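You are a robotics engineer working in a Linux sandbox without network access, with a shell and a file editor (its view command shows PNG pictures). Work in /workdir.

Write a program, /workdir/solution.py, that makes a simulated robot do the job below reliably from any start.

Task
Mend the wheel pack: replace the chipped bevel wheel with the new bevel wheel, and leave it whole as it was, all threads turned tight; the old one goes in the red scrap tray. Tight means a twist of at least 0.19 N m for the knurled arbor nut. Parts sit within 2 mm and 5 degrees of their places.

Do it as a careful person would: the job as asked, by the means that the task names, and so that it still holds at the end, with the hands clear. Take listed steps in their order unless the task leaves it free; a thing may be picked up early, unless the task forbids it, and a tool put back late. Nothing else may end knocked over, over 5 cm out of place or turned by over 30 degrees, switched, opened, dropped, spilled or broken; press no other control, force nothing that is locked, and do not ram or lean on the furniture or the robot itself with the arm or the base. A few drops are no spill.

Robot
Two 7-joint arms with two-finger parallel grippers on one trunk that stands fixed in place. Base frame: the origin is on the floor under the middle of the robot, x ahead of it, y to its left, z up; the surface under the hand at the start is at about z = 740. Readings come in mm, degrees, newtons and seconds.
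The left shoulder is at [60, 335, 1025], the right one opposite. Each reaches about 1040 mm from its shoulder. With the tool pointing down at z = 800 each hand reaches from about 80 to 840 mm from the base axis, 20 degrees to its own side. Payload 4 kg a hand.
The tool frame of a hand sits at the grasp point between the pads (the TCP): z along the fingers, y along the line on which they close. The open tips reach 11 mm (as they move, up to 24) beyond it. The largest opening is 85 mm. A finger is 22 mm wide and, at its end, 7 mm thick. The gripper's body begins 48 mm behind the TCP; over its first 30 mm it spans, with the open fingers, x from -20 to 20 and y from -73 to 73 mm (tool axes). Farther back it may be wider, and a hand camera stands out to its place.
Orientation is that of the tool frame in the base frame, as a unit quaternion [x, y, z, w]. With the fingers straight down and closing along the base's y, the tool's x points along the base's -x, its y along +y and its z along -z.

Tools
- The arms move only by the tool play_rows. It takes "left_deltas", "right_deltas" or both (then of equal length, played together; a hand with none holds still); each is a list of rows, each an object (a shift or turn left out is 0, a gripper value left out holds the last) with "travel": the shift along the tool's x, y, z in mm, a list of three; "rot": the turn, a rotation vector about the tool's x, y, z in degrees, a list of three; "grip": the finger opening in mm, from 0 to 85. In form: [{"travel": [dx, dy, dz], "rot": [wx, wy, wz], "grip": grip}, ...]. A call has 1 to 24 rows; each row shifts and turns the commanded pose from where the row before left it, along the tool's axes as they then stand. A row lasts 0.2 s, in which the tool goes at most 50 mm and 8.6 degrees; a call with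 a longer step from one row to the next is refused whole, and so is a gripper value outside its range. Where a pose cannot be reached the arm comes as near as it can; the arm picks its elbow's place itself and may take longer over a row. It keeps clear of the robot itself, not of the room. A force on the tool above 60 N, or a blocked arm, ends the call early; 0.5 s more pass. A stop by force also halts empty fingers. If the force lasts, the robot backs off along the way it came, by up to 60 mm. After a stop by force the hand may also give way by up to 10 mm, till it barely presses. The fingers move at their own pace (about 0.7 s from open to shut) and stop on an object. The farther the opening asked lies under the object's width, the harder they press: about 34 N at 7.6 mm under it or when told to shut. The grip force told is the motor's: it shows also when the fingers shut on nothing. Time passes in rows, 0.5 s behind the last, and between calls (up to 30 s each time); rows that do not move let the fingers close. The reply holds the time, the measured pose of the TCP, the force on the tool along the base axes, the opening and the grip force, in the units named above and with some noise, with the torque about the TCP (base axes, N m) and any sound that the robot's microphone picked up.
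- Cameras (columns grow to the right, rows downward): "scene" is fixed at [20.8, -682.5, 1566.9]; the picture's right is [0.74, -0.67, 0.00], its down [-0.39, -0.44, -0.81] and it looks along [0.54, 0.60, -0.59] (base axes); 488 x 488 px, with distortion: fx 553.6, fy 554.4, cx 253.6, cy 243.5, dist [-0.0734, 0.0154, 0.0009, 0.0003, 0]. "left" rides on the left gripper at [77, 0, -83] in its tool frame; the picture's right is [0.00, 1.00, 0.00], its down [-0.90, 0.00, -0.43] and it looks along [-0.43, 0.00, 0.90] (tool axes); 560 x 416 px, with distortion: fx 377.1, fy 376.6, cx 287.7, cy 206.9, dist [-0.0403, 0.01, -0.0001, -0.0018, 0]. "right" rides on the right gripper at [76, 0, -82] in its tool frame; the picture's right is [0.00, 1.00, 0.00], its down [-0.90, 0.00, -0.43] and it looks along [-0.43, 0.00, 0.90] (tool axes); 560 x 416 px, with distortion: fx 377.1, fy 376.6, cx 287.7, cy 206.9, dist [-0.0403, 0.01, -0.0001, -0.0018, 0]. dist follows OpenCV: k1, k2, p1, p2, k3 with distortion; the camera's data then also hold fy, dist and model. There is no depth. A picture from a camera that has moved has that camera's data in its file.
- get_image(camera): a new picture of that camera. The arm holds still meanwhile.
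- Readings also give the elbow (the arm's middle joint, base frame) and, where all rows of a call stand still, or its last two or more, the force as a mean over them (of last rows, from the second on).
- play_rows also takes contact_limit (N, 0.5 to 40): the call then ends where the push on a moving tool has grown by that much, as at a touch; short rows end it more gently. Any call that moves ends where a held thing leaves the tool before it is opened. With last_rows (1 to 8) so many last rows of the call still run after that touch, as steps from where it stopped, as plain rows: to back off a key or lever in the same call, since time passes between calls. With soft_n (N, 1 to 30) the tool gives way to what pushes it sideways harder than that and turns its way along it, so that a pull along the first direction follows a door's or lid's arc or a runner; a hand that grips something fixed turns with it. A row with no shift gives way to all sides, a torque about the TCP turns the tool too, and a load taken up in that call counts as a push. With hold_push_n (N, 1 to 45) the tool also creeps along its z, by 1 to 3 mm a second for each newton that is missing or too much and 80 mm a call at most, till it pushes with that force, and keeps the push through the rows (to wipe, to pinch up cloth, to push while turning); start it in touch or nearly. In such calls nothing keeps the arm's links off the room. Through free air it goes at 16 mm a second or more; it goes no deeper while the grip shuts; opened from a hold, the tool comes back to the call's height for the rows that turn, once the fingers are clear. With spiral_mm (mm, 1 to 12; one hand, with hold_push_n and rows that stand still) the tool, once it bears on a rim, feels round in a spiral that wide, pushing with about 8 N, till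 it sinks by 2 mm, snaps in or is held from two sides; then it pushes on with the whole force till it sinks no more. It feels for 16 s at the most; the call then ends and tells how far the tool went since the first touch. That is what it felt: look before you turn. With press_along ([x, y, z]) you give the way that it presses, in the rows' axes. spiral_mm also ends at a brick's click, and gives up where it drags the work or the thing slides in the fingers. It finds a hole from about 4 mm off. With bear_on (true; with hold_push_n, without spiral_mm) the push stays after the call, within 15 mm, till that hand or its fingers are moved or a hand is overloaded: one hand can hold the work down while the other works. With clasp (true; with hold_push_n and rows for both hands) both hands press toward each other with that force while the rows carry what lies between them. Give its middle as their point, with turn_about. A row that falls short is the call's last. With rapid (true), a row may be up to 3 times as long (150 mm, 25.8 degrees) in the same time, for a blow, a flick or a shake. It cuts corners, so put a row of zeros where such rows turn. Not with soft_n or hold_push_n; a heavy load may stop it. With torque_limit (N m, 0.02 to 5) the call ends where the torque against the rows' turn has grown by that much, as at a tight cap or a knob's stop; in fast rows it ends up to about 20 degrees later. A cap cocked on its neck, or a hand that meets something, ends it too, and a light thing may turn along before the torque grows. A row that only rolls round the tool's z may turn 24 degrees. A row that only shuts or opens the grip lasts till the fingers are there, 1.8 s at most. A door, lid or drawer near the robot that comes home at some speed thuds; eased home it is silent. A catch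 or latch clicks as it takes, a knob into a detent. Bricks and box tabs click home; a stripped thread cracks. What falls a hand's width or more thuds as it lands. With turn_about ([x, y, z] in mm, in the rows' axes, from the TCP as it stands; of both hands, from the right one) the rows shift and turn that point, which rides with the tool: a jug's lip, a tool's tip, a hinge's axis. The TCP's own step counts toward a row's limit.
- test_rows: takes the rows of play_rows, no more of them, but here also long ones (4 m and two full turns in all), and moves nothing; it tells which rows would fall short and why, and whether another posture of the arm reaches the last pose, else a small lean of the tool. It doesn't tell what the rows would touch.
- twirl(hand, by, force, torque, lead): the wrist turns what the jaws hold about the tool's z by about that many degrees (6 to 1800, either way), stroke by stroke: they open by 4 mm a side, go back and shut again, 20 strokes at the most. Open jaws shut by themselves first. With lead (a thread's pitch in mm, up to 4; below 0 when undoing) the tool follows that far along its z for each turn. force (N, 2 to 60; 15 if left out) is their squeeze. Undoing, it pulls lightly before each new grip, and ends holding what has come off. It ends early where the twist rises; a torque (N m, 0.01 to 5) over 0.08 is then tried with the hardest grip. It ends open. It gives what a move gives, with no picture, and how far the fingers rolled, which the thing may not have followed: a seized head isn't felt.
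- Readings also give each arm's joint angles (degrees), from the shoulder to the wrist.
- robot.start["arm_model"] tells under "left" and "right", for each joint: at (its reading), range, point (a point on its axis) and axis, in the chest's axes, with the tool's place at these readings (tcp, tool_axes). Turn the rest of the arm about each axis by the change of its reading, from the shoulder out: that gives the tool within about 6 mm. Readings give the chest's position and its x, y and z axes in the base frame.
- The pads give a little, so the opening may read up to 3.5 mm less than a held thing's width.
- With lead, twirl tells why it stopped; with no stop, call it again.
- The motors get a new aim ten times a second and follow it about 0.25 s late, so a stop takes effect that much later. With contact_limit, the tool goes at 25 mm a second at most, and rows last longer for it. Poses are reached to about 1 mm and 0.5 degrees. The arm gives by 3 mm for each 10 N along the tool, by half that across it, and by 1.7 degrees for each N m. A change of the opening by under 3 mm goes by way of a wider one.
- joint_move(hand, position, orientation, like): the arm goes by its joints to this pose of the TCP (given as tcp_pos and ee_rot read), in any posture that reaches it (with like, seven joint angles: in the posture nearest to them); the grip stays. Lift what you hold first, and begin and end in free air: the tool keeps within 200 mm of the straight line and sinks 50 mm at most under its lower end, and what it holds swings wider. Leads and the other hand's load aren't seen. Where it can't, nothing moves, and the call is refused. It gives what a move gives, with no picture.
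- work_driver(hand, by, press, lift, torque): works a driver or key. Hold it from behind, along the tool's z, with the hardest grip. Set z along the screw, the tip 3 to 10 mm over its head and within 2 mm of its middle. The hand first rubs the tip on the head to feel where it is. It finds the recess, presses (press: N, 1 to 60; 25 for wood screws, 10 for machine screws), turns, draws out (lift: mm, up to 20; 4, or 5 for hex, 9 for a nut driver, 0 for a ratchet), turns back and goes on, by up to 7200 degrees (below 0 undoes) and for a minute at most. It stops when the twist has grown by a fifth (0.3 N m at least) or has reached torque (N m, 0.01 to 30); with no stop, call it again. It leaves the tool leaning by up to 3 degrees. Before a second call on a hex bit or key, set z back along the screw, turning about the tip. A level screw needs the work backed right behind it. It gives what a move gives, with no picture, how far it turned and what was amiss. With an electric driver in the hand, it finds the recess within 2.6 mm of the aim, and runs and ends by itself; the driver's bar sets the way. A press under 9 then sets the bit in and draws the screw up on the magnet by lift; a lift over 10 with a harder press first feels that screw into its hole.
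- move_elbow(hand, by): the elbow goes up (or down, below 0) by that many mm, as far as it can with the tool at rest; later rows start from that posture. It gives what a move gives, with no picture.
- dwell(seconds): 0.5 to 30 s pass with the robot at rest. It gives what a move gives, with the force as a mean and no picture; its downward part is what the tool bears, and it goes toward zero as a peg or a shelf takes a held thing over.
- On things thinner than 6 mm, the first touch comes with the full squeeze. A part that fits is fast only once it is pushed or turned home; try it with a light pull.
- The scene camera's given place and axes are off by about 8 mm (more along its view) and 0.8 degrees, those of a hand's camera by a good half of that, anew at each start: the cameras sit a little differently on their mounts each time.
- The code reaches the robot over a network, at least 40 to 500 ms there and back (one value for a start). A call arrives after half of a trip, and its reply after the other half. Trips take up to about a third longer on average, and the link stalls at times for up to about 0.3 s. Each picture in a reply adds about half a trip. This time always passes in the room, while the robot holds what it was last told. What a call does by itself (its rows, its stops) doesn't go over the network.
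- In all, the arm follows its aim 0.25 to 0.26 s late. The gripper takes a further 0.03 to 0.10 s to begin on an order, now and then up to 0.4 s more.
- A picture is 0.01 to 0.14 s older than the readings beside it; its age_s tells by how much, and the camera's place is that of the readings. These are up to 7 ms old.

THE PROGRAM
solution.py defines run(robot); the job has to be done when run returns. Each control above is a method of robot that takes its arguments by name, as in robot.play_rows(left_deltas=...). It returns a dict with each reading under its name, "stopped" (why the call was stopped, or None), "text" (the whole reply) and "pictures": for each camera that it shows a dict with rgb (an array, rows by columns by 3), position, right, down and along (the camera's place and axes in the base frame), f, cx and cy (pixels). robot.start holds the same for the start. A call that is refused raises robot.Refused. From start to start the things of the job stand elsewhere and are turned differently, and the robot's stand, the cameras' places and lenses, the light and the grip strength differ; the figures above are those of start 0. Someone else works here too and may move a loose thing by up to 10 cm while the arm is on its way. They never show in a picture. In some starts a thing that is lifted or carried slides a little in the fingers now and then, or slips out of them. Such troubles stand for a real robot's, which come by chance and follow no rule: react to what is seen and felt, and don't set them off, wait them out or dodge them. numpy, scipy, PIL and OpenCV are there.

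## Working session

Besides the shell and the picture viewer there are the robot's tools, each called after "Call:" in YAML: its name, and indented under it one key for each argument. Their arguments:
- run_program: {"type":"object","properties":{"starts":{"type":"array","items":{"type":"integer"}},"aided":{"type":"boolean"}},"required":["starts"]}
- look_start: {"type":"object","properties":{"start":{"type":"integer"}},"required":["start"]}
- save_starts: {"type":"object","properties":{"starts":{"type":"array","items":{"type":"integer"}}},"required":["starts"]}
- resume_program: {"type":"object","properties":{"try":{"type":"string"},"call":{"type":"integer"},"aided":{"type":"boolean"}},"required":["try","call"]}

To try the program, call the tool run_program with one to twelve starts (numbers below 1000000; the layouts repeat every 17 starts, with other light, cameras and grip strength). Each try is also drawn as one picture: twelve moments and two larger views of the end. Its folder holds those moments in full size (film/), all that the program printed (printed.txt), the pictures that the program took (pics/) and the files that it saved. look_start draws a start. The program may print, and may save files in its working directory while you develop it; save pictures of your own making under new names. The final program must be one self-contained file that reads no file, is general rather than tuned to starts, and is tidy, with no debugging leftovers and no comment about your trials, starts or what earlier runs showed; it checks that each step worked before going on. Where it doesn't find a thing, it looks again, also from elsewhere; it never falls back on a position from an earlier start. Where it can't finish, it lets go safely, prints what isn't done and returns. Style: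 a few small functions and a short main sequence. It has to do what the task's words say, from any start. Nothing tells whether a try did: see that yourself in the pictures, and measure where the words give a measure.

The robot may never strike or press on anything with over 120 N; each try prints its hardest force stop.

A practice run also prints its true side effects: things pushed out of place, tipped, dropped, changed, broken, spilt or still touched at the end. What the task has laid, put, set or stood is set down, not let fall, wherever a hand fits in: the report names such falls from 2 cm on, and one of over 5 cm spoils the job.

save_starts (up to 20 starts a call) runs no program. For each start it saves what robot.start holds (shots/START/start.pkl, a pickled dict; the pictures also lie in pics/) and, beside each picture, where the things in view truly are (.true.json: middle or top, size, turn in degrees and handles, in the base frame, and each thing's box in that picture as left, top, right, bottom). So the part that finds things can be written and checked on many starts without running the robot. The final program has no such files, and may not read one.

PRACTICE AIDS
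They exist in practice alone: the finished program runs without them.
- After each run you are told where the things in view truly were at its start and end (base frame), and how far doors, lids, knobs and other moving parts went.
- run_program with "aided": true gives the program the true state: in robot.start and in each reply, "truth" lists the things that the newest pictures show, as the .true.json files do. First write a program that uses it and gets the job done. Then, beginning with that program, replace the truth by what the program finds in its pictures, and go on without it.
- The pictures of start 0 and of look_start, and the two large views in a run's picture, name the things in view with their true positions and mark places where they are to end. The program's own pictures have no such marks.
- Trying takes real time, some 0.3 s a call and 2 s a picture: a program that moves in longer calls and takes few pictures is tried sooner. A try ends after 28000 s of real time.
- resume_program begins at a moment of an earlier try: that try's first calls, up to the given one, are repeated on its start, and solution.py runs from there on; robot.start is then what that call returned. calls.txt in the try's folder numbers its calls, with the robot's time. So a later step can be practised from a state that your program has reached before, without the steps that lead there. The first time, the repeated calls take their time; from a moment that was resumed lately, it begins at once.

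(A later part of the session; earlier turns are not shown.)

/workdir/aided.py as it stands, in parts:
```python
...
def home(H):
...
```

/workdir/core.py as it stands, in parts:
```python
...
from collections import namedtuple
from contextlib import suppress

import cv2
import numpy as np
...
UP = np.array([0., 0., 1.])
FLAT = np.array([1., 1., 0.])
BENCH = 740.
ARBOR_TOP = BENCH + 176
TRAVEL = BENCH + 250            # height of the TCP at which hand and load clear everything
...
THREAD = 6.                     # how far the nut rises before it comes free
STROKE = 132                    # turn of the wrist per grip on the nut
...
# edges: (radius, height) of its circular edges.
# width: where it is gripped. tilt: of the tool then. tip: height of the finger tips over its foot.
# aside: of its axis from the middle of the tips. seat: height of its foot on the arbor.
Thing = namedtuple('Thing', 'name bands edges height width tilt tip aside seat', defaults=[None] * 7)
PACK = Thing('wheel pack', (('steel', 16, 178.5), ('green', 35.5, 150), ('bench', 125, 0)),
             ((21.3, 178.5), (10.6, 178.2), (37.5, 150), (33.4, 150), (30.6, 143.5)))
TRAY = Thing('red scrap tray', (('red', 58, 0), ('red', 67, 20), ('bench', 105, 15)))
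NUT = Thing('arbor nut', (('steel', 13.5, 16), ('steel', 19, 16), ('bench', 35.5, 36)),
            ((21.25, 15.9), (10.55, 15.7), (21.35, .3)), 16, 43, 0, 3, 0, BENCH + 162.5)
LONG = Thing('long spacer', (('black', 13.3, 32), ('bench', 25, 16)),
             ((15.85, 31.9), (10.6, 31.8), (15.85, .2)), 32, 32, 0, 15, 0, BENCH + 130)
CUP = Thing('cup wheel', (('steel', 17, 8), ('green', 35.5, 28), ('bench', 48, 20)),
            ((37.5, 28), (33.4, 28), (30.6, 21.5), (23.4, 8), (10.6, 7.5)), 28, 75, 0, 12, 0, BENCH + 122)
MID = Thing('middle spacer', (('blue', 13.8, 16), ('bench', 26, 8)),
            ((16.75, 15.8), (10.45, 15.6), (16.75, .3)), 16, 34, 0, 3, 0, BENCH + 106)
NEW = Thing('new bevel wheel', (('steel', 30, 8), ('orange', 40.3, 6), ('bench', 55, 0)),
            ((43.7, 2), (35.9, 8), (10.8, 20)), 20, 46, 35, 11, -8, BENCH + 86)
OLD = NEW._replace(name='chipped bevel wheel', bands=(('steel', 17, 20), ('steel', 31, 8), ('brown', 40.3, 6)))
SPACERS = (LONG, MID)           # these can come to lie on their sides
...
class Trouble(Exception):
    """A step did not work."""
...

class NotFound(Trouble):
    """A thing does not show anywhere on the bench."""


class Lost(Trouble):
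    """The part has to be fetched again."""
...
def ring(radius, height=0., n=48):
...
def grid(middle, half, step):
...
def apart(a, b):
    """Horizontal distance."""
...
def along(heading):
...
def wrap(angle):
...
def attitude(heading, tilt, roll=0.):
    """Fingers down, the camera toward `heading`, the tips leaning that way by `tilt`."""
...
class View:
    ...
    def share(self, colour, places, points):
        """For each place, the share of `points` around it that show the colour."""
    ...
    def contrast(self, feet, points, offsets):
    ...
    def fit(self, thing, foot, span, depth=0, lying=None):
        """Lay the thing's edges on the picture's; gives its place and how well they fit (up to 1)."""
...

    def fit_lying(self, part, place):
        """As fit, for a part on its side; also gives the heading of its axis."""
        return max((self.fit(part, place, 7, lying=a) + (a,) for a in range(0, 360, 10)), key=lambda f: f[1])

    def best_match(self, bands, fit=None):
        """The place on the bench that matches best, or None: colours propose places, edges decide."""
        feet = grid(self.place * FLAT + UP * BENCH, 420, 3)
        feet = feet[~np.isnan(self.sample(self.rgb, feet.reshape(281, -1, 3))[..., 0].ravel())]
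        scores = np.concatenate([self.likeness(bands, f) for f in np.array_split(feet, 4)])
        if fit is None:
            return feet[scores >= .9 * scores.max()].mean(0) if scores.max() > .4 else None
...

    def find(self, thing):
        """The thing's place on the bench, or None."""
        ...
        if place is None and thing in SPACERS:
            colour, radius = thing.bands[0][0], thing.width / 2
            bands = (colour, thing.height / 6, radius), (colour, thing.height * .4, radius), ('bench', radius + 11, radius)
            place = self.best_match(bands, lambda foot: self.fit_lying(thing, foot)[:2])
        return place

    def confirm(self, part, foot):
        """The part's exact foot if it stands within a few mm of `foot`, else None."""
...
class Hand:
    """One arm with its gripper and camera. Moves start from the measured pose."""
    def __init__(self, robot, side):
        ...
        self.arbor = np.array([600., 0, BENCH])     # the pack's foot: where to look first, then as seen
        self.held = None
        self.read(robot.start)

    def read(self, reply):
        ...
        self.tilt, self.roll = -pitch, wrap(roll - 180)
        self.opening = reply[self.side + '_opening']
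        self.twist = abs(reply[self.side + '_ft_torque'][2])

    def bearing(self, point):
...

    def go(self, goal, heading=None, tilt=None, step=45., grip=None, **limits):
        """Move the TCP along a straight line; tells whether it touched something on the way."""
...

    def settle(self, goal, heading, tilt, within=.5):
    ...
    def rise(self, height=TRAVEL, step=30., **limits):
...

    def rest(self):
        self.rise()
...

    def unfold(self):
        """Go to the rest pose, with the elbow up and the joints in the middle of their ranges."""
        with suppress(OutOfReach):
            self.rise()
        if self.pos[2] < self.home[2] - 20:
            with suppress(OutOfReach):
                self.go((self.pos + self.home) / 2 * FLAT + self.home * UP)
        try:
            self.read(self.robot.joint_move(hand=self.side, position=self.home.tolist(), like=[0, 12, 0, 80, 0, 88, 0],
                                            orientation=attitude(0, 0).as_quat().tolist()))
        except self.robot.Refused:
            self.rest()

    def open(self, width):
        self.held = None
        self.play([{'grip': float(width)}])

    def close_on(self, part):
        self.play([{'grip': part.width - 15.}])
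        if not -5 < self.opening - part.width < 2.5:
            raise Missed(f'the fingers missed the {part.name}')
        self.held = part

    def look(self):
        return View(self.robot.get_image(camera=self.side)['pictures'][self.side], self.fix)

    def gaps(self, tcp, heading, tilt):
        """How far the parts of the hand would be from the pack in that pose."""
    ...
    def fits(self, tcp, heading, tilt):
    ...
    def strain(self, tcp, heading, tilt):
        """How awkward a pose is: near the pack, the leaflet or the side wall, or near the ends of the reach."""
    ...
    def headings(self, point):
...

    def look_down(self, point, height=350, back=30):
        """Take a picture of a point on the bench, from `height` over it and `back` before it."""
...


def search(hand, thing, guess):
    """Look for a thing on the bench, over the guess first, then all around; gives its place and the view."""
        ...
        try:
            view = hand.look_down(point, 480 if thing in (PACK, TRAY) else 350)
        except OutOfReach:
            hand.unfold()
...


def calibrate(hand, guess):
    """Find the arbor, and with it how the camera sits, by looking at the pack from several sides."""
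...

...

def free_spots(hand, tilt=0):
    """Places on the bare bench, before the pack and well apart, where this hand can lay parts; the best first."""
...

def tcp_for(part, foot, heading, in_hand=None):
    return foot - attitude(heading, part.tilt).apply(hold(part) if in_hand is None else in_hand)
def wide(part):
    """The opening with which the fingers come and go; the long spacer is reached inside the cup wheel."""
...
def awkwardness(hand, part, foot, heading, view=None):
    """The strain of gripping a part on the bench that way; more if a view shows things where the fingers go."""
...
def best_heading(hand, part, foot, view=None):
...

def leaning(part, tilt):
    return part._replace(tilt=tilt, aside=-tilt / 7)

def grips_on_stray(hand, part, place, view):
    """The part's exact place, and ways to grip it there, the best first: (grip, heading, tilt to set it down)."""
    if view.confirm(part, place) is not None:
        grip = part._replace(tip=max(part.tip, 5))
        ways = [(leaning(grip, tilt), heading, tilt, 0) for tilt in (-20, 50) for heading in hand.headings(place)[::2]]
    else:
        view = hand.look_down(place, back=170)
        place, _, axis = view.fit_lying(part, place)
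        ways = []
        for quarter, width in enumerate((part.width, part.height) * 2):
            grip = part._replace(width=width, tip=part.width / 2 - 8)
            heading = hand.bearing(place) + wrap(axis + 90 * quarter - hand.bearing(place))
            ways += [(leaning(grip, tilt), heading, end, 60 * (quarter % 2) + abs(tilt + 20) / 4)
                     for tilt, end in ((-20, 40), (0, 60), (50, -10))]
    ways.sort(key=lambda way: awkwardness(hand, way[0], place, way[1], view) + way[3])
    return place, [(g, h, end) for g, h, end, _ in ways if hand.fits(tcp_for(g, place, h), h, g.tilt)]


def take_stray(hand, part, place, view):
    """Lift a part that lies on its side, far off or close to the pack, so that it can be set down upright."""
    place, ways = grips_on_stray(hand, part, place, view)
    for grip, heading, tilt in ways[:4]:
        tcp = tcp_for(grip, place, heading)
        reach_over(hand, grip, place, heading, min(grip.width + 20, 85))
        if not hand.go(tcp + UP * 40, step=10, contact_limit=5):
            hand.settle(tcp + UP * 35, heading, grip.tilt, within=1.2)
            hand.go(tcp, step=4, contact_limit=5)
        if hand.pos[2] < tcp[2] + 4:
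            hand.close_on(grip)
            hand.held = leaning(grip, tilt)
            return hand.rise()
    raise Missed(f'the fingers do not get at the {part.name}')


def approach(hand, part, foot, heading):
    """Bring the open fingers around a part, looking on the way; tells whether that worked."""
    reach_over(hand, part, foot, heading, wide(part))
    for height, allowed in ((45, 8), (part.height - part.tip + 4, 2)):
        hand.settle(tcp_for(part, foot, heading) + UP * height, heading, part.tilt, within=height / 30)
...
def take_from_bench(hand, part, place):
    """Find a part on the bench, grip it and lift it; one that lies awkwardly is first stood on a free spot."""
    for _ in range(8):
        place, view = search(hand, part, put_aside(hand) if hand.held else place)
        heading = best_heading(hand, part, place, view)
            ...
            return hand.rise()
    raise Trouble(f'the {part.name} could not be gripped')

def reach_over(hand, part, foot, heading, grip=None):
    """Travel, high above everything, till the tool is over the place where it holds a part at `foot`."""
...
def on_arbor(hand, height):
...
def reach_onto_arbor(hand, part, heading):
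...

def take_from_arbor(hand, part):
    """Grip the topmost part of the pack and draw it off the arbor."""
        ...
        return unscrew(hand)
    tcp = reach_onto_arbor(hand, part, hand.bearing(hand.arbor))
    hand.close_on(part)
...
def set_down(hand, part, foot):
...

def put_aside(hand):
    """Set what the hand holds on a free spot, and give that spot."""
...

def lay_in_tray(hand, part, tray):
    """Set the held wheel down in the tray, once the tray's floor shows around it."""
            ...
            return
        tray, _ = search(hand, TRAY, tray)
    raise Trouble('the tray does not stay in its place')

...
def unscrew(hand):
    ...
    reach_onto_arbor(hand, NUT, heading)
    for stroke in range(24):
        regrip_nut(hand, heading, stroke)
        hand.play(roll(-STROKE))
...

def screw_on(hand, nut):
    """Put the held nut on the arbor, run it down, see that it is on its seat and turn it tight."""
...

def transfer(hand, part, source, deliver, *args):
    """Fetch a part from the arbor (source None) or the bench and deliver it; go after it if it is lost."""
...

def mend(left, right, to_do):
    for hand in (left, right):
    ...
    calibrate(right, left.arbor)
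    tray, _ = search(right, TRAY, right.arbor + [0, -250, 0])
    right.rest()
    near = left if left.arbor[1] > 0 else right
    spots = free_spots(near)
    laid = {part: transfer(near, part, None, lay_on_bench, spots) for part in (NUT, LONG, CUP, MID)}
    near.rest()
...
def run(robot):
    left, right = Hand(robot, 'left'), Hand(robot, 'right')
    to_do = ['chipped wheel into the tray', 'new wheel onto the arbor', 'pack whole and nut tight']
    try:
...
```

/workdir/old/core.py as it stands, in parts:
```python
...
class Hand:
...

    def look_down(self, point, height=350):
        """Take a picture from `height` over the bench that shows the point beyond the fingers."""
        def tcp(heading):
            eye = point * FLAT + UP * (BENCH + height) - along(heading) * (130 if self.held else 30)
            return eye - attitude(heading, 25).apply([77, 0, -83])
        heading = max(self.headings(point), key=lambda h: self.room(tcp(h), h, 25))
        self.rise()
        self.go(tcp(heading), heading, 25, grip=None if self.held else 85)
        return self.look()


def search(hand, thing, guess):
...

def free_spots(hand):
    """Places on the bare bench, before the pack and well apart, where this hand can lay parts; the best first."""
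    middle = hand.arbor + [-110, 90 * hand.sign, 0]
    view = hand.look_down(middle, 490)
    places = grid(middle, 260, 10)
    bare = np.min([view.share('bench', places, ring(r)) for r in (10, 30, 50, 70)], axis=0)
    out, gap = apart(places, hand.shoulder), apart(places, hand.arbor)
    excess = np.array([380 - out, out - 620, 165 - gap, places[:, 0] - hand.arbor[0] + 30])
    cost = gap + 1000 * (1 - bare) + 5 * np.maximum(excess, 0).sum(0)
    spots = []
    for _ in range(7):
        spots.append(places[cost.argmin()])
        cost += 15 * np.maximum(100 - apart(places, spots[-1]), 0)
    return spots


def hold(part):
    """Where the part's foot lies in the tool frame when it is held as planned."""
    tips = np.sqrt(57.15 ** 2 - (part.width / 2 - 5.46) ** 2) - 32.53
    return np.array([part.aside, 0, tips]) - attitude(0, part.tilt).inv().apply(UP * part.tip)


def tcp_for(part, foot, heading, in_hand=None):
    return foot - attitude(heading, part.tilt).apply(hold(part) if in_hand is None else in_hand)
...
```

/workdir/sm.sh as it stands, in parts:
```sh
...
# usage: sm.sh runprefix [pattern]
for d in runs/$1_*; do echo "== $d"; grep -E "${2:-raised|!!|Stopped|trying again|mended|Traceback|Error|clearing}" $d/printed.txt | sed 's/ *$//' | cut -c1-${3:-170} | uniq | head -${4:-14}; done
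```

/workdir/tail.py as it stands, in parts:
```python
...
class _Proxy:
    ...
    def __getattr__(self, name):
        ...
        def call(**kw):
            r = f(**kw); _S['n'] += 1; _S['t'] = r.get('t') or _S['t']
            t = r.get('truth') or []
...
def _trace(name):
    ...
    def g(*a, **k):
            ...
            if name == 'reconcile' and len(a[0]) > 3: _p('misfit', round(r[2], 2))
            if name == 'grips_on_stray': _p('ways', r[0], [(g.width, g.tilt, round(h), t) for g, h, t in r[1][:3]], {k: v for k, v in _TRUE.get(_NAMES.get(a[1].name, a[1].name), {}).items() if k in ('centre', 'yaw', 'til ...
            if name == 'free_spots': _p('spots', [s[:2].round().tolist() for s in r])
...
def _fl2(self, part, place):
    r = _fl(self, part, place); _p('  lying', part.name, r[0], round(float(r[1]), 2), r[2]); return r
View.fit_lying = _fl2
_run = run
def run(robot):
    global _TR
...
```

```bash
cd /workdir && cat > patch1.py <<'E'
import re
s = open('core.py').read()
def sub(a, b):
    global s
    assert s.count(a) == 1, (s.count(a), a)
    s = s.replace(a, b)
def between(a, b, new):
    global s
    i = s.index(a); j = s.index(b, i)
    s = s[:i] + new + s[j:]

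sub("""# width: where it is gripped. tilt: of the tool then. tip: height of the finger tips over its foot.
# aside: of its axis from the middle of the tips. seat: height of its foot on the arbor.
Thing = namedtuple('Thing', 'name bands edges height width tilt tip aside seat', defaults=[None] * 7)""",
"""# width: where it is gripped. tilt: of the tool then. pads: height of the pads' middle over its foot.
# seat: height of its foot on the arbor.
Thing = namedtuple('Thing', 'name bands edges height width tilt pads seat', defaults=[None] * 6)""")
sub("16, 43, 0, 3, 0, BENCH", "16, 43, 0, 14, BENCH")
sub("32, 32, 0, 15, 0, BENCH", "32, 32, 0, 26, BENCH")
sub("28, 75, 0, 12, 0, BENCH", "28, 75, 0, 23, BENCH")
sub("16, 34, 0, 3, 0, BENCH", "16, 34, 0, 14, BENCH")
sub("20, 46, 35, 11, -8, BENCH", "20, 46, 35, 24.6, BENCH")
sub('''class NotFound(Trouble):
    """A thing does not show anywhere on the bench."""''', '''class Stranded(Trouble):
    """A hand does not find a thing, or does not get at it."""''')
between("    def fit_lying", "    def best_match", '''    def fit_lying(self, part, place):
        """As fit, for a part on its side; also gives the heading of its axis, along which its shade is even."""
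        back = grid(UP * part.width * .9, part.height / 6, 2)
        toward_eye = [a for a in range(0, 360, 3) if along(a) @ (self.place - place) >= 0]
        for _ in range(2):
            axis = min(toward_eye, key=lambda a: self.contrast(place[None], back, 3 * along(a)).mean())
            place, quality = self.fit(part, place, 7, lying=axis)
        return place, quality, axis

''')
sub("""            colour, radius = thing.bands[0][0], thing.width / 2
            bands = (colour, thing.height / 6, radius), (colour, thing.height * .4, radius), ('bench', radius + 11, radius)
""", """            colour, r = thing.bands[0][0], thing.width / 2
            bands = (colour, thing.height / 6, r), (colour, thing.height * .4, r), ('bench', r + 11, r)
""")
sub("""        self.held = None
        self.read(robot.start)
""", """        self.spots = []                             # free places on the bench
        self.held = self.other = None
        self.read(robot.start)
""")
sub("""        self.opening = reply""", """        self.forearm_roll = reply[self.side + '_joint angles'][4]
        self.opening = reply""")
between("    def rest(self)", "    def open(self", '''    def unfold(self):
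        """Go by the joints to the rest pose, with the elbow up; a wound-up wrist is straightened on the way."""
        with suppress(OutOfReach):
            self.rise()
            if self.pos[2] < self.home[2] - 20:
                self.go((self.pos + self.home) / 2 * FLAT + self.home * UP)
        wound, ahead = self.forearm_roll, self.home + [250, 0, 90]
        hops = [(ahead, 65, [0, 5, 0, 110, wound, 0, -wound]), (ahead, 80, [0, 5, 0, 120, 0, -30, 0])]
        for place, tilt, like in hops * (abs(wound) > 80) + [(self.home, 0, [0, 12, 0, 80, 0, 88, 0])]:
            with suppress(self.robot.Refused):
                self.read(self.robot.joint_move(hand=self.side, position=place.tolist(), like=like,
                                                orientation=attitude(0, tilt).as_quat().tolist()))

    def travel(self, goal, heading, tilt, grip=None):
        """Rise and go to a pose high above everything; if the arm winds itself up, unfold it and come again."""
        with suppress(OutOfReach):
            self.rise()
            self.go(goal, heading, tilt, grip=grip)
            if abs(self.forearm_roll) < 100 + abs(tilt):
                return
        self.unfold()
        self.go(goal, heading, tilt, grip=grip)

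    def rest(self):
        self.travel(self.home, 0, 0)

''')
sub("def go(self, goal, heading=None, tilt=None, step=45.,", "def go(self, goal, heading=None, tilt=None, step=40.,")
between("    def look_down", "def search", '''    def look_down(self, point, height=350):
        """Take a picture of a point on the bench from `height` over it, past the fingers and what they hold."""
        def tcp(heading):
            eye = point * FLAT + UP * (BENCH + height) - along(heading) * (130 if self.held else 30)
            return eye - attitude(heading, 25).apply([77, 0, -83])
        heading = min(self.headings(point), key=lambda h: self.strain(tcp(h), h, 25))
        self.travel(tcp(heading), heading, 25, None if self.held else 85)
        return self.look()


''')
between("        try:\n            view = hand.look_down(point, 480", "def calibrate", '''        with suppress(OutOfReach):
            view = hand.look_down(point, 480 if thing in (PACK, TRAY) else 350)
            place = view.find(thing)
            if place is not None:
                return place, view
    raise Stranded(f'the {thing.name} was not found')


''')
between("def free_spots", "def tcp_for", '''def free_spots(hand):
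    """Places on the bare bench, before the pack and well apart, where this hand can lay parts; the best first."""
    middle = hand.arbor + [-110, 90 * hand.sign, 0]
    view = hand.look_down(middle, 490)
    places = grid(middle, 260, 10)
    bare = np.min([view.share('bench', places, ring(r)) for r in (10, 30, 50, 70)], axis=0)
    out, gap = apart(places, hand.shoulder), apart(places, hand.arbor)
    excess = np.array([380 - out, out - 620, 175 - gap, places[:, 0] - hand.arbor[0] + 30])
    cost = gap + abs(places[:, 1]) / 4 + 1000 * (1 - bare) + 5 * np.maximum(excess, 0).sum(0)
    spots = []
    for _ in range(5):
        spots.append(places[cost.argmin()])
        cost += 15 * np.maximum(100 - apart(places, spots[-1]), 0)
    return spots


def hold(part):
    """Where the part's foot lies in the tool frame when it is held as planned; the pads advance as they close."""
    pads = np.sqrt(57.15 ** 2 - (part.width / 2 - 5.46) ** 2) - 43.53
    return UP * pads - attitude(0, part.tilt).inv().apply(UP * part.pads)


''')
between("def leaning", "def approach", '''def grips_on_stray(hand, part, place, view):
    """Ways to grip a part, the best first: (grip, heading, tilt of the tool at which it comes to stand upright)."""
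    if view.confirm(part, place) is not None:
        grip = part._replace(pads=max(part.pads, 18))
        ways = [(grip._replace(tilt=t), heading, t, 0) for t in (-20, 50) for heading in hand.headings(place)[::2]]
    else:
        axis = view.fit_lying(part, place)[2]
        ways = []
        for quarter, width in enumerate((part.width, part.height) * 2):
            grip = part._replace(width=width, pads=part.width / 2 + 3)
            heading = hand.bearing(place) + wrap(axis + 90 * quarter - hand.bearing(place))
            ways += [(grip._replace(tilt=tilt), heading, end, 200 * (quarter % 2) + abs(tilt + 20) / 4)
                     for tilt, end in ((-20, 40), (0, 60), (50, -10))]
    ways.sort(key=lambda way: awkwardness(hand, way[0], place, way[1], view) + way[3])
    return [(g, h, end) for g, h, end, _ in ways if hand.fits(tcp_for(g, place, h), h, g.tilt)]


def take_stray(hand, part, place, view):
    """Lift a part that lies on its side, far off or close to the pack, so that it can be set down upright."""
    for grip, heading, tilt in grips_on_stray(hand, part, place, view)[:4]:
        tcp = tcp_for(grip, place, heading)
        with suppress(OutOfReach):
            reach_over(hand, grip, place, heading, min(grip.width + 20, 85))
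            if not hand.go(tcp + UP * 40, step=10, contact_limit=5):
                hand.settle(tcp + UP * 35, heading, grip.tilt, within=1.2)
                hand.go(tcp, step=4, contact_limit=5)
        if hand.pos[2] < tcp[2] + 4:
            hand.close_on(grip)
            hand.held = grip._replace(tilt=tilt)
            return hand.rise()
    raise Stranded(f'the {hand.side} hand does not get at the {part.name}')


''')
sub("(part.height - part.tip + 4, 2)", "(max(part.height - part.pads + 15, 13), 2)")
sub("search(hand, part, put_aside(hand) if hand.held else place)", "search(hand, part, lay_on_bench(hand, hand.held) if hand.held else place)")
sub("raise Trouble(f'the {part.name} could not be gripped')", "raise Stranded(f'the {hand.side} hand does not get a grip on the {part.name}')")
sub("""    hand.rise()
    hand.go(tcp_for(part, foot, heading) * FLAT + UP * TRAVEL, heading, part.tilt, step=35, grip=grip)
""", """    hand.travel(tcp_for(part, foot, heading) * FLAT + UP * TRAVEL, heading, part.tilt, grip)
""")
sub("def take_from_arbor(hand, part):", "def take_from_arbor(hand, part, heading=None):")
sub("tcp = reach_onto_arbor(hand, part, hand.bearing(hand.arbor))", "tcp = reach_onto_arbor(hand, part, hand.bearing(hand.arbor) if heading is None else heading)")
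between("def put_aside", "def lay_in_tray", '''def lay_on_bench(hand, part):
    """Set the held part down on a spot that is seen to be bare, and give that spot."""
    for _ in range(10):
        hand.spots = hand.spots or free_spots(hand)
        spot = hand.spots.pop(0)
        heading = best_heading(hand, part, spot)
        hand.travel(spot * FLAT + UP * TRAVEL - 20 * along(heading), heading, 0)
        if hand.look().share('bench', spot, np.vstack([ring(r) for r in (10, 25, 40)]))[0] > .75:
            reach_over(hand, part, spot, heading)
            set_down(hand, part, spot)
            return spot
    raise Trouble(f'there is no room on the bench for the {part.name}')


''')
between("def screw_on", "    for stroke in range(24):\n        regrip_nut(hand, heading, THREAD", '''def turn_over(hand, nut):
    """Leave the loose nut on the arbor, take it again from the side and tip it onto its other face on the bench."""
    hand.open(wide(nut))
    grip = nut._replace(tilt=-70, pads=nut.height / 2)
    take_from_arbor(hand, grip, best_heading(hand, grip, on_arbor(hand, nut.seat)))
    hand.held = nut._replace(tilt=60, pads=nut.width / 2)
    lay_on_bench(hand, hand.held)


def screw_on(hand, nut):
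    """Put the held nut on the arbor, run it down, see that it is on its seat and turn it tight."""
    heading = hand.bearing(hand.arbor) + STROKE / 2
    entered = thread_on(hand, nut, heading)
    if entered - hand.pos[2] > ARBOR_TOP - nut.seat - THREAD / 2:
        turn_over(hand, nut)
        raise Lost('the nut slid past the thread and was turned over')
''')
between("def transfer", "def mend", '''def transfer(hand, part, source, deliver, helping=False):
    """Fetch a part from the arbor (source None) or the bench and deliver it; go after it if it is lost."""
    for _ in range(10):
        try:
            if hand.held is not part and source is None:
                take_from_arbor(hand, part)
            elif hand.held is not part:
                take_from_bench(hand, part, source)
            return deliver(hand, part)
        except OutOfReach as trouble:
            print(f'{trouble}; trying again')
            hand.unfold()
        except Lost as loss:
            print(f'{loss}; trying again')
            over_arbor = apart(hand.pos, hand.arbor) < 25 and not isinstance(loss, Missed)
            source = None if over_arbor else hand.pos * FLAT + UP * BENCH
            hand.open(wide(part))
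        except Stranded as trouble:
            if helping or part.name == TRAY.name:
                raise
            print(f'{trouble}; the other hand fetches it')
            hand.rest()
            source = transfer(hand.other, part, source, lay_on_bench, helping=True)
            hand.other.rest()
    raise Trouble(f'the {part.name} keeps getting lost')


def scrap(hand, tray):
    """Take the chipped wheel to the tray; if it falls in on the way and can't be gripped there, it stays."""
    try:
        transfer(hand, OLD, None, partial(lay_in_tray, tray=tray))
    except Stranded:
        hand.other.rest()
        if hand.look_down(tray).share('red', tray, grid(UP * 4, 45, 9))[0] > .7:
            raise


''')
sub(" or part.name == TRAY.name", "")
sub("        tray, _ = search(hand, TRAY, tray)\n    raise", "        tray = find_tray(hand, tray)\n    raise")
sub("def lay_in_tray", '''def find_tray(hand, guess):
    try:
        return search(hand, TRAY, guess)[0]
    except Stranded as trouble:
        raise Trouble(trouble) from None


def lay_in_tray''')
sub("tray, _ = search(right, TRAY, right.arbor + [0, -250, 0])", "tray = find_tray(right, right.arbor + [0, -250, 0])")
sub("from contextlib import suppress\n", "from contextlib import suppress\nfrom functools import partial\n")
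sub("    spots = free_spots(near)\n", "    near.spots = free_spots(near)\n")
sub("lay_on_bench, spots) for", "lay_on_bench) for")
sub("            put_aside(hand)", "            lay_on_bench(hand, part)")
sub("    to_do = [", "    left.other, right.other = right, left\n    to_do = [")
open('core.py', 'w').write(s)
E
python patch1.py && python -c "
import core as c, importlib.util, numpy as np
sp=importlib.util.spec_from_file_location('o','old/core_018.py'); o=importlib.util.module_from_spec(sp); sp.loader.exec_module(o)
for n in 'NUT LONG CUP MID NEW'.split(): print(n, c.hold(getattr(c,n)).round(2), o.hold(getattr(o,n)).round(2), max(getattr(c,n).height-getattr(c,n).pads+15,13), getattr(o,n).height-getattr(o,n).tip+4)
"
cat > t16.py <<'E'
from dat2 import *
import time
for d, L in runs('01[4-8]_*'):
    last=None
    for i,e in enumerate(L):
        if 'search' not in e['tag']: continue
        for t in SPACERS:
            o=e['true'].get(t.name)
            if not o or not 80<(o.get('tilt') or 0)<100 or e['thing'] is not t: continue
            c=np.array(o['centre']); v=view(e)
            if apart(c, v.place)>260: continue
            t0=time.time(); p=v.find(t)
            if p is None: print(d[5:],e['pic']['n'],t.name,c,'NOT FOUND', apart(c,v.place).round(), v.fit_lying(t,c*FLAT+UP*BENCH)); continue
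            b=v.fit_lying(t,p)
            print(d[5:],e['pic']['n'],t.name,c[2],apart(c,v.place).round(),'err',(p-c)[:2],(b[0]-c)[:2],'axis err',wrap(2*(b[2]-o['yaw']-90))/2,'q %.2f'%b[1],'upright?',v.confirm(t,p) is not None, round(time.time()-t0,1))
E
python t16.py
```

```text
NUT [ 0.   -0.   25.32] [ 0.   -0.   25.32] 17 17
LONG [ 0.   -0.   38.64] [ 0.   -0.   38.64] 21 21
CUP [ 0.   -0.   26.79] [ 0.   -0.   26.79] 20 20
MID [ 0.   -0.   26.44] [ 0.   -0.   26.44] 17 17
NEW [-14.11  -0.    31.01] [-14.31  -0.    30.87] 13 13
014_start19 140 long spacer 756.0 42.0 err [ 2.3 -0.8] [ 2.3 -0.8] axis err 1.0 q 0.53 upright? False 1.2
014_start19 143 long spacer [443. 244. 756.] NOT FOUND 147.0 (array([429.7, 250.4, 740. ]), np.float32(0.082501456), 351)
014_start19 146 long spacer 756.0 89.0 err [ 1.2 -0.3] [ 1.2 -0.3] axis err 1.0 q 0.53 upright? False 1.2
014_start19 149 long spacer [443. 244. 756.] NOT FOUND 184.0 (array([444.8, 241.2, 740. ]), np.float32(0.05278292), 333)
014_start19 152 long spacer 756.0 148.0 err [ 1.4 -1.1] [ 1.5 -1.1] axis err 1.0 q 0.47 upright? False 1.1
014_start19 163 long spacer 756.0 1.0 err [ 2.1 -0.6] [ 0.9 -0.2] axis err 1.0 q 0.48 upright? False 1.3
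014_start19 170 long spacer 756.0 7.0 err [ 2.2 -0.6] [ 1.  -0.3] axis err 1.0 q 0.51 upright? False 1.2
014_start19 178 long spacer 756.0 4.0 err [ 2.3 -0.5] [ 1.1 -0.2] axis err 1.0 q 0.50 upright? False 1.1
014_start19 186 long spacer 756.0 6.0 err [ 2.  -0.5] [ 0.9 -0.2] axis err 1.0 q 0.48 upright? False 1.2
014_start30 278 long spacer 756.0 32.0 err [ 0.5 -0.8] [ 0.5 -0.8] axis err 4.0 q 0.58 upright? False 0.8
014_start30 288 long spacer 756.0 6.0 err [ 0.7 -0.3] [ 0.7 -0.3] axis err 1.0 q 0.58 upright? False 1.0
014_start30 297 long spacer 756.0 9.0 err [ 0.8 -0.3] [-0.2 -0. ] axis err 1.0 q 0.51 upright? False 0.9
014_start30 305 long spacer 756.0 11.0 err [ 0.5 -0.8] [-0.4 -0.4] axis err 1.0 q 0.50 upright? False 0.8
014_start30 313 long spacer 756.0 9.0 err [ 1.  -0.4] [-0.1 -0.1] axis err 1.0 q 0.50 upright? False 1.2
016_start19 129 long spacer 756.0 54.0 err [ 0.9 -1.1] [ 0.9 -1.1] axis err 0.0 q 0.50 upright? False 1.0
017_start1 166 middle spacer 757.0 134.0 err [ 0.4 -0.2] [ 0.4 -0.2] axis err 0.0 q 0.50 upright? False 0.6
018_start1 136 long spacer 756.0 39.0 err [-0.4 -1.7] [-0.4 -1.7] axis err -1.0 q 0.67 upright? False 1.0
018_start1 176 long spacer 756.0 37.0 err [-0.5 -1.4] [-0.5 -1.4] axis err 1.0 q 0.64 upright? False 0.9
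018_start13 118 long spacer 756.0 47.0 err [0.4 0.1] [ 0.4 -0.1] axis err 0.0 q 0.58 upright? False 0.8
018_start13 125 long spacer [641. -85. 756.] NOT FOUND 229.0 (array([620.9, -65.1, 740. ]), np.float32(0.029792389), 51)
018_start13 128 long spacer [641. -85. 756.] NOT FOUND 240.0 (array([640.3, -84.1, 740. ]), np.float32(0.37652582), 156)
018_start13 134 long spacer 756.0 143.0 err [ 0.5 -0.5] [ 0.5 -0.5] axis err 0.0 q 0.63 upright? False 0.8
018_start13 141 long spacer [641. -85. 756.] NOT FOUND 233.0 (array([634.3, -81.6, 740. ]), np.float32(0.06549359), 60)
018_start13 144 long spacer [641. -85. 756.] NOT FOUND 239.0 (array([640.1, -84.6, 740. ]), np.float32(0.3930482), 153)
018_start13 150 long spacer 756.0 142.0 err [ 0.7 -0.7] [ 0.7 -0.7] axis err -3.0 q 0.60 upright? False 0.9
018_start13 169 long spacer 756.0 34.0 err [ 1.3 -0.4] [ 1.3 -0.4] axis err -1.0 q 0.52 upright? False 0.8
018_start21 117 long spacer 756.0 41.0 err [-0.4  0.9] [-0.4  0.9] axis err -1.0 q 0.53 upright? False 0.8
018_start21 135 long spacer [ 549. -132.  756.] NOT FOUND 259.0 (array([ 540.4, -109.6,  740. ]), np.float32(0.05311961), 0)
018_start21 138 long spacer [ 549. -132.  756.] NOT FOUND 247.0 (array([ 553. , -116.2,  740. ]), np.float32(0.16899157), 81)
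018_start21 144 long spacer 756.0 69.0 err [-0.3  1.1] [-0.3  1.1] axis err 1.0 q 0.48 upright? False 0.8
018_start21 168 long spacer 756.0 38.0 err [-0.5  0.8] [-1.1  1.5] axis err 1.0 q 0.50 upright? False 0.7
018_start21 187 long spacer 756.0 33.0 err [-0.6  0.8] [-0.6  0.8] axis err 0.0 q 0.62 upright? False 0.8
018_start21 194 long spacer [496. -87. 756.] NOT FOUND 223.0 (array([500.6, -69.9, 740. ]), np.float32(0.17071904), 0)
018_start21 197 long spacer [496. -87. 756.] NOT FOUND 196.0 (array([496.3, -81. , 740. ]), np.float32(0.35969117), 159)
018_start21 203 long spacer 756.0 12.0 err [-0.9  1. ] [-0.9  1. ] axis err 0.0 q 0.55 upright? False 0.8
018_start21 216 long spacer 756.0 64.0 err [0.  0.9] [0.  0.9] axis err 1.0 q 0.58 upright? False 0.8
018_start28 332 long spacer 756.0 43.0 err [-0.5  0.7] [-0.5  0.7] axis err 1.0 q 0.55 upright? False 0.8
018_start28 351 long spacer 756.0 85.0 err [0.3 0.8] [0.3 0.8] axis err -1.0 q 0.60 upright? False 0.8
018_start31 115 long spacer 756.0 45.0 err [-0.3 -0.6] [-0.3 -0.6] axis err 1.0 q 0.60 upright? False 0.8
018_start31 153 long spacer 756.0 42.0 err [0.7 0.8] [0.7 0.8] axis err 1.0 q 0.55 upright? False 0.8
018_start31 172 long spacer 755.0 35.0 err [-0.1  0.4] [0.7 0.9] axis err 0.0 q 0.55 upright? False 1.0
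018_start5 122 long spacer 755.0 39.0 err [-0.9  0.6] [-0.9  0.6] axis err 0.0 q 0.60 upright? False 1.2
018_start6 119 long spacer 756.0 33.0 err [-0.7 -0.8] [-0.7 -0.8] axis err 0.0 q 0.60 upright? False 1.1
018_start6 159 long spacer 756.0 42.0 err [-0.1 -0.7] [-0.1 -0.7] axis err 2.0 q 0.59 upright? False 1.1
018_start6 178 long spacer 755.0 33.0 err [ 0.1 -0.6] [ 0.1 -0.6] axis err 1.0 q 0.59 upright? False 1.3
018_start7 119 long spacer 756.0 50.0 err [0.2 0.1] [0.2 0.1] axis err 0.0 q 0.54 upright? False 1.4
```

```bash
cd /workdir && python - <<'E'
s=open('tail.py').read()
s=s.replace("_p('ways', r[0], [(g.width, g.tilt, round(h), t) for g, h, t in r[1][:3]]","_p('ways', a[0].side, a[2], [(g.width, g.tilt, round(h), t) for g, h, t in r[:3]]")
s=s.replace("put_aside","turn_over")
s=s.replace("""    r = _fl(self, part, place); _p('  lying', part.name, r[0], round(float(r[1]), 2), r[2]); return r""","""    r = _fl(self, part, place)
    if r[1] > .35: _p('  lying', part.name, r[0], round(float(r[1]), 2), r[2])
    return r""")
s=s.replace("""            r = f(**kw); _S['n'] += 1;""","""            try: r = f(**kw)
            except self.Refused as e: _p('!! refused', name, e, kw.get('like')); raise
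            _S['n'] += 1;""")
s=s.replace("_run = run\n","""_unf = Hand.unfold
def _unf2(self):
    w = self.forearm_roll; _unf(self)
    if _S['n'] > 2: _p('unfold', self.side, _S['stack'][-1:], round(w), '->', round(self.forearm_roll))
Hand.unfold = _unf2
_run = run
""")
open('tail.py','w').write(s)
E
cat > drop.py <<'E'


# ---- practice only: flip the nut and lay the long spacer on its side on purpose to rehearse the recovery ----
_done = set()
_so, _lb = screw_on, lay_on_bench
def screw_on(hand, nut):
    if 'flip' not in _done:
        _done.add('flip'); _p('DROP flip')
        thread_on(hand, nut, hand.bearing(hand.arbor)); turn_over(hand, nut); raise Lost('rehearsal')
    return _so(hand, nut)
def lay_on_bench(hand, part):
    if part is LONG and 'side' not in _done:
        _done.add('side')
        rng = np.random.default_rng(int(abs(hand.arbor[0] * 1000)))
        g = part._replace(tilt=62); view = hand.look_down(hand.arbor, 490)
        for _ in range(3000):
            spot = hand.arbor + along(rng.uniform(70, 290)) * rng.uniform(110, 260)
            h = hand.headings(spot)[rng.integers(27)]
            if view.share('bench', spot, np.vstack([ring(20), ring(45)]))[0] > .95 and awkwardness(hand, g, spot, h) < 15: break
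        reach_over(hand, g, spot, h)
        hand.go(tcp_for(g, spot, h) + UP * 70); hand.go(tcp_for(g, spot, h) - UP * 4, step=4, contact_limit=4)
        _p('DROP', part.name, hand.pos, 'heading', round(h), 'from arbor', spot - hand.arbor)
        hand.open(50); hand.rise(); raise Lost('rehearsal')
    return _lb(hand, part)
E
sed -i 's/raised|!!|Stopped|trying again|mended|Traceback|Error|clearing/raised|!!|Stopped|unfold|mended|Traceback|Error|clearing|DROP|ways/' sm.sh; cat core.py tail.py drop.py > solution.py; python -c "import solution"
```

```text
(no output)
```

Call:
run_program:
  starts: [7,5,13,21,28,2]
  aided: true

```text
start 7: the program ran to its end; ended at 850 s after 487 calls; force stops 0; side effects: none; picture: runs/022_start7/film.png
truly, at the start (base frame, mm): flute wheel middle [655.0, 78.0, 804.0], turned -90.0 degrees; bevel wheel middle [602.0, 222.0, 750.0], turned 88.0 degrees; middle spacer middle [655.0, 78.0, 854.0], turned -90.0 degrees; cup wheel middle [655.0, 78.0, 876.0], turned -90.0 degrees; long spacer middle [655.0, 78.0, 886.0], turned -90.0 degrees; knurled arbor nut middle [655.0, 78.0, 911.0], turned -90.0 degrees; chipped bevel wheel middle [655.0, 78.0, 836.0], turned -90.0 degrees; red scrap tray inside top [587.0, -251.0, 744.0], turned 54.0 degrees; red scrap tray middle [587.0, -251.0, 754.0], turned -126.0 degrees
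truly, at the end (base frame, mm): flute wheel middle [655.0, 78.0, 804.0], turned -90.0 degrees; bevel wheel middle [655.0, 78.0, 836.0], turned 46.0 degrees; middle spacer middle [655.0, 78.0, 854.0], turned -91.0 degrees; cup wheel middle [655.0, 78.0, 876.0], turned -91.0 degrees; long spacer middle [655.0, 78.0, 886.0], turned -15.0 degrees; knurled arbor nut middle [655.0, 78.0, 911.0], turned -46.0 degrees; chipped bevel wheel middle [589.0, -248.0, 754.0], turned -126.0 degrees; red scrap tray inside top [587.0, -251.0, 744.0], turned 54.0 degrees; red scrap tray middle [587.0, -251.0, 754.0], turned -126.0 degrees

start 5: the program ran to its end; ended at 804 s after 485 calls; force stops 0; side effects: none; picture: runs/022_start5/film.png
truly, at the start (base frame, mm): flute wheel middle [655.0, -122.0, 804.0], turned -90.0 degrees; bevel wheel middle [583.0, 208.0, 750.0], turned -73.0 degrees; middle spacer middle [655.0, -122.0, 854.0], turned -90.0 degrees; cup wheel middle [655.0, -122.0, 876.0], turned -90.0 degrees; long spacer middle [655.0, -122.0, 886.0], turned -90.0 degrees; knurled arbor nut middle [655.0, -122.0, 911.0], turned -90.0 degrees; chipped bevel wheel middle [655.0, -122.0, 836.0], turned -90.0 degrees; red scrap tray inside top [650.0, -354.0, 744.0], turned 65.0 degrees
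truly, at the end (base frame, mm): flute wheel middle [655.0, -122.0, 804.0], turned -90.0 degrees; short spacer middle [655.0, -122.0, 820.0], turned -90.0 degrees; bevel wheel middle [655.0, -122.0, 836.0], turned -137.0 degrees; middle spacer middle [655.0, -122.0, 854.0], turned -88.0 degrees; cup wheel middle [655.0, -122.0, 876.0], turned -89.0 degrees; long spacer middle [655.0, -122.0, 886.0], turned 45.0 degrees; knurled arbor nut middle [655.0, -122.0, 911.0], turned -164.0 degrees; chipped bevel wheel middle [650.0, -355.0, 754.0], turned -112.0 degrees; red scrap tray inside top [650.0, -354.0, 744.0], turned 65.0 degrees; red scrap tray middle [650.0, -354.0, 754.0], turned -115.0 degrees

start 13: the program ran to its end; ended at 875 s after 443 calls; force stops 0; side effects: none; picture: runs/022_start13/film.png
truly, at the start (base frame, mm): flute wheel middle [555.0, 28.0, 804.0], turned -90.0 degrees; bevel wheel middle [511.0, 180.0, 750.0], turned -106.0 degrees; middle spacer middle [555.0, 28.0, 854.0], turned -90.0 degrees; cup wheel middle [555.0, 28.0, 876.0], turned -90.0 degrees; long spacer middle [555.0, 28.0, 886.0], turned -90.0 degrees; knurled arbor nut middle [555.0, 28.0, 911.0], turned -90.0 degrees; chipped bevel wheel middle [555.0, 28.0, 836.0], turned -90.0 degrees; red scrap tray inside top [477.0, -182.0, 744.0], turned 103.0 degrees; red scrap tray middle [477.0, -182.0, 754.0], turned -77.0 degrees
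truly, at the end (base frame, mm): flute wheel middle [555.0, 28.0, 804.0], turned -90.0 degrees; bevel wheel middle [555.0, 28.0, 836.0], turned -159.0 degrees; cup wheel middle [555.0, 28.0, 876.0], turned -86.0 degrees; long spacer middle [555.0, 28.0, 886.0], turned -119.0 degrees; knurled arbor nut middle [555.0, 28.0, 911.0], turned 178.0 degrees; chipped bevel wheel middle [478.0, -182.0, 754.0], turned -157.0 degrees; red scrap tray inside top [477.0, -182.0, 744.0], turned 103.0 degrees; red scrap tray middle [477.0, -182.0, 754.0], turned -77.0 degrees

start 21: the program ran to its end; ended at 1060 s after 557 calls; force stops 0; side effects: none; picture: runs/022_start21/film.png
truly, at the start (base frame, mm): flute wheel middle [655.0, -22.0, 804.0], turned -90.0 degrees; bevel wheel middle [487.0, 76.0, 750.0], turned -118.0 degrees; middle spacer middle [655.0, -22.0, 854.0], turned -90.0 degrees; cup wheel middle [655.0, -22.0, 876.0], turned -90.0 degrees; long spacer middle [655.0, -22.0, 886.0], turned -90.0 degrees; knurled arbor nut middle [655.0, -22.0, 911.0], turned -90.0 degrees; chipped bevel wheel middle [655.0, -22.0, 836.0], turned -90.0 degrees; red scrap tray inside top [632.0, -359.0, 744.0], turned 103.0 degrees
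truly, at the end (base frame, mm): flute wheel middle [655.0, -22.0, 804.0], turned -90.0 degrees; short spacer middle [655.0, -21.0, 820.0], turned -90.0 degrees; bevel wheel middle [655.0, -22.0, 836.0], turned -163.0 degrees; cup wheel middle [655.0, -22.0, 876.0], turned -91.0 degrees; long spacer middle [655.0, -21.0, 886.0], turned 56.0 degrees; knurled arbor nut middle [655.0, -22.0, 911.0], turned 128.0 degrees; chipped bevel wheel middle [632.0, -356.0, 754.0], turned -120.0 degrees; red scrap tray inside top [632.0, -359.0, 744.0], turned 103.0 degrees; red scrap tray middle [632.0, -359.0, 754.0], turned -77.0 degrees

start 28: the program ran to its end; ended at 834 s after 522 calls; force stops 0; side effects: none; picture: runs/022_start28/film.png
truly, at the start (base frame, mm): flute wheel middle [555.0, -22.0, 804.0], turned -90.0 degrees; bevel wheel middle [700.0, 219.0, 750.0], turned -153.0 degrees; middle spacer middle [555.0, -22.0, 854.0], turned -90.0 degrees; cup wheel middle [555.0, -22.0, 876.0], turned -90.0 degrees; long spacer middle [555.0, -22.0, 886.0], turned -90.0 degrees; knurled arbor nut middle [555.0, -22.0, 911.0], turned -90.0 degrees; chipped bevel wheel middle [555.0, -22.0, 836.0], turned -90.0 degrees; red scrap tray inside top [510.0, -252.0, 744.0], turned 61.0 degrees; red scrap tray middle [510.0, -252.0, 754.0], turned -119.0 degrees
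truly, at the end (base frame, mm): flute wheel middle [555.0, -22.0, 804.0], turned -90.0 degrees; short spacer middle [555.0, -22.0, 820.0], turned -91.0 degrees; bevel wheel middle [555.0, -22.0, 836.0], turned -164.0 degrees; middle spacer middle [555.0, -22.0, 854.0], turned -93.0 degrees; cup wheel middle [555.0, -22.0, 876.0], turned -90.0 degrees; long spacer middle [555.0, -22.0, 886.0], turned -163.0 degrees; chipped bevel wheel middle [516.0, -252.0, 754.0], turned -168.0 degrees; red scrap tray inside top [510.0, -252.0, 744.0], turned 61.0 degrees; red scrap tray middle [510.0, -252.0, 754.0], turned -119.0 degrees

start 2: the program ran to its end; ended at 897 s after 517 calls; force stops 0; side effects: none; picture: runs/022_start2/film.png
truly, at the start (base frame, mm): flute wheel middle [555.0, 78.0, 804.0], turned -90.0 degrees; bevel wheel middle [632.0, 208.0, 750.0], turned -174.0 degrees; middle spacer middle [555.0, 78.0, 854.0], turned -90.0 degrees; cup wheel middle [555.0, 78.0, 876.0], turned -90.0 degrees; long spacer middle [555.0, 78.0, 886.0], turned -90.0 degrees; knurled arbor nut middle [555.0, 78.0, 911.0], turned -90.0 degrees; chipped bevel wheel middle [555.0, 78.0, 836.0], turned -90.0 degrees; red scrap tray inside top [485.0, -112.0, 744.0], turned 99.0 degrees; red scrap tray middle [485.0, -112.0, 754.0], turned -81.0 degrees
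truly, at the end (base frame, mm): flute wheel middle [555.0, 78.0, 804.0], turned -90.0 degrees; bevel wheel middle [555.0, 78.0, 836.0], turned 180.0 degrees; middle spacer middle [555.0, 78.0, 854.0], turned -99.0 degrees; cup wheel middle [555.0, 78.0, 876.0], turned -86.0 degrees; long spacer middle [555.0, 78.0, 886.0], turned -42.0 degrees; knurled arbor nut middle [555.0, 78.0, 911.0], turned -128.0 degrees; chipped bevel wheel middle [486.0, -113.0, 754.0], turned -142.0 degrees; red scrap tray inside top [485.0, -112.0, 744.0], turned 99.0 degrees; red scrap tray middle [485.0, -112.0, 754.0], turned -81.0 degrees
```

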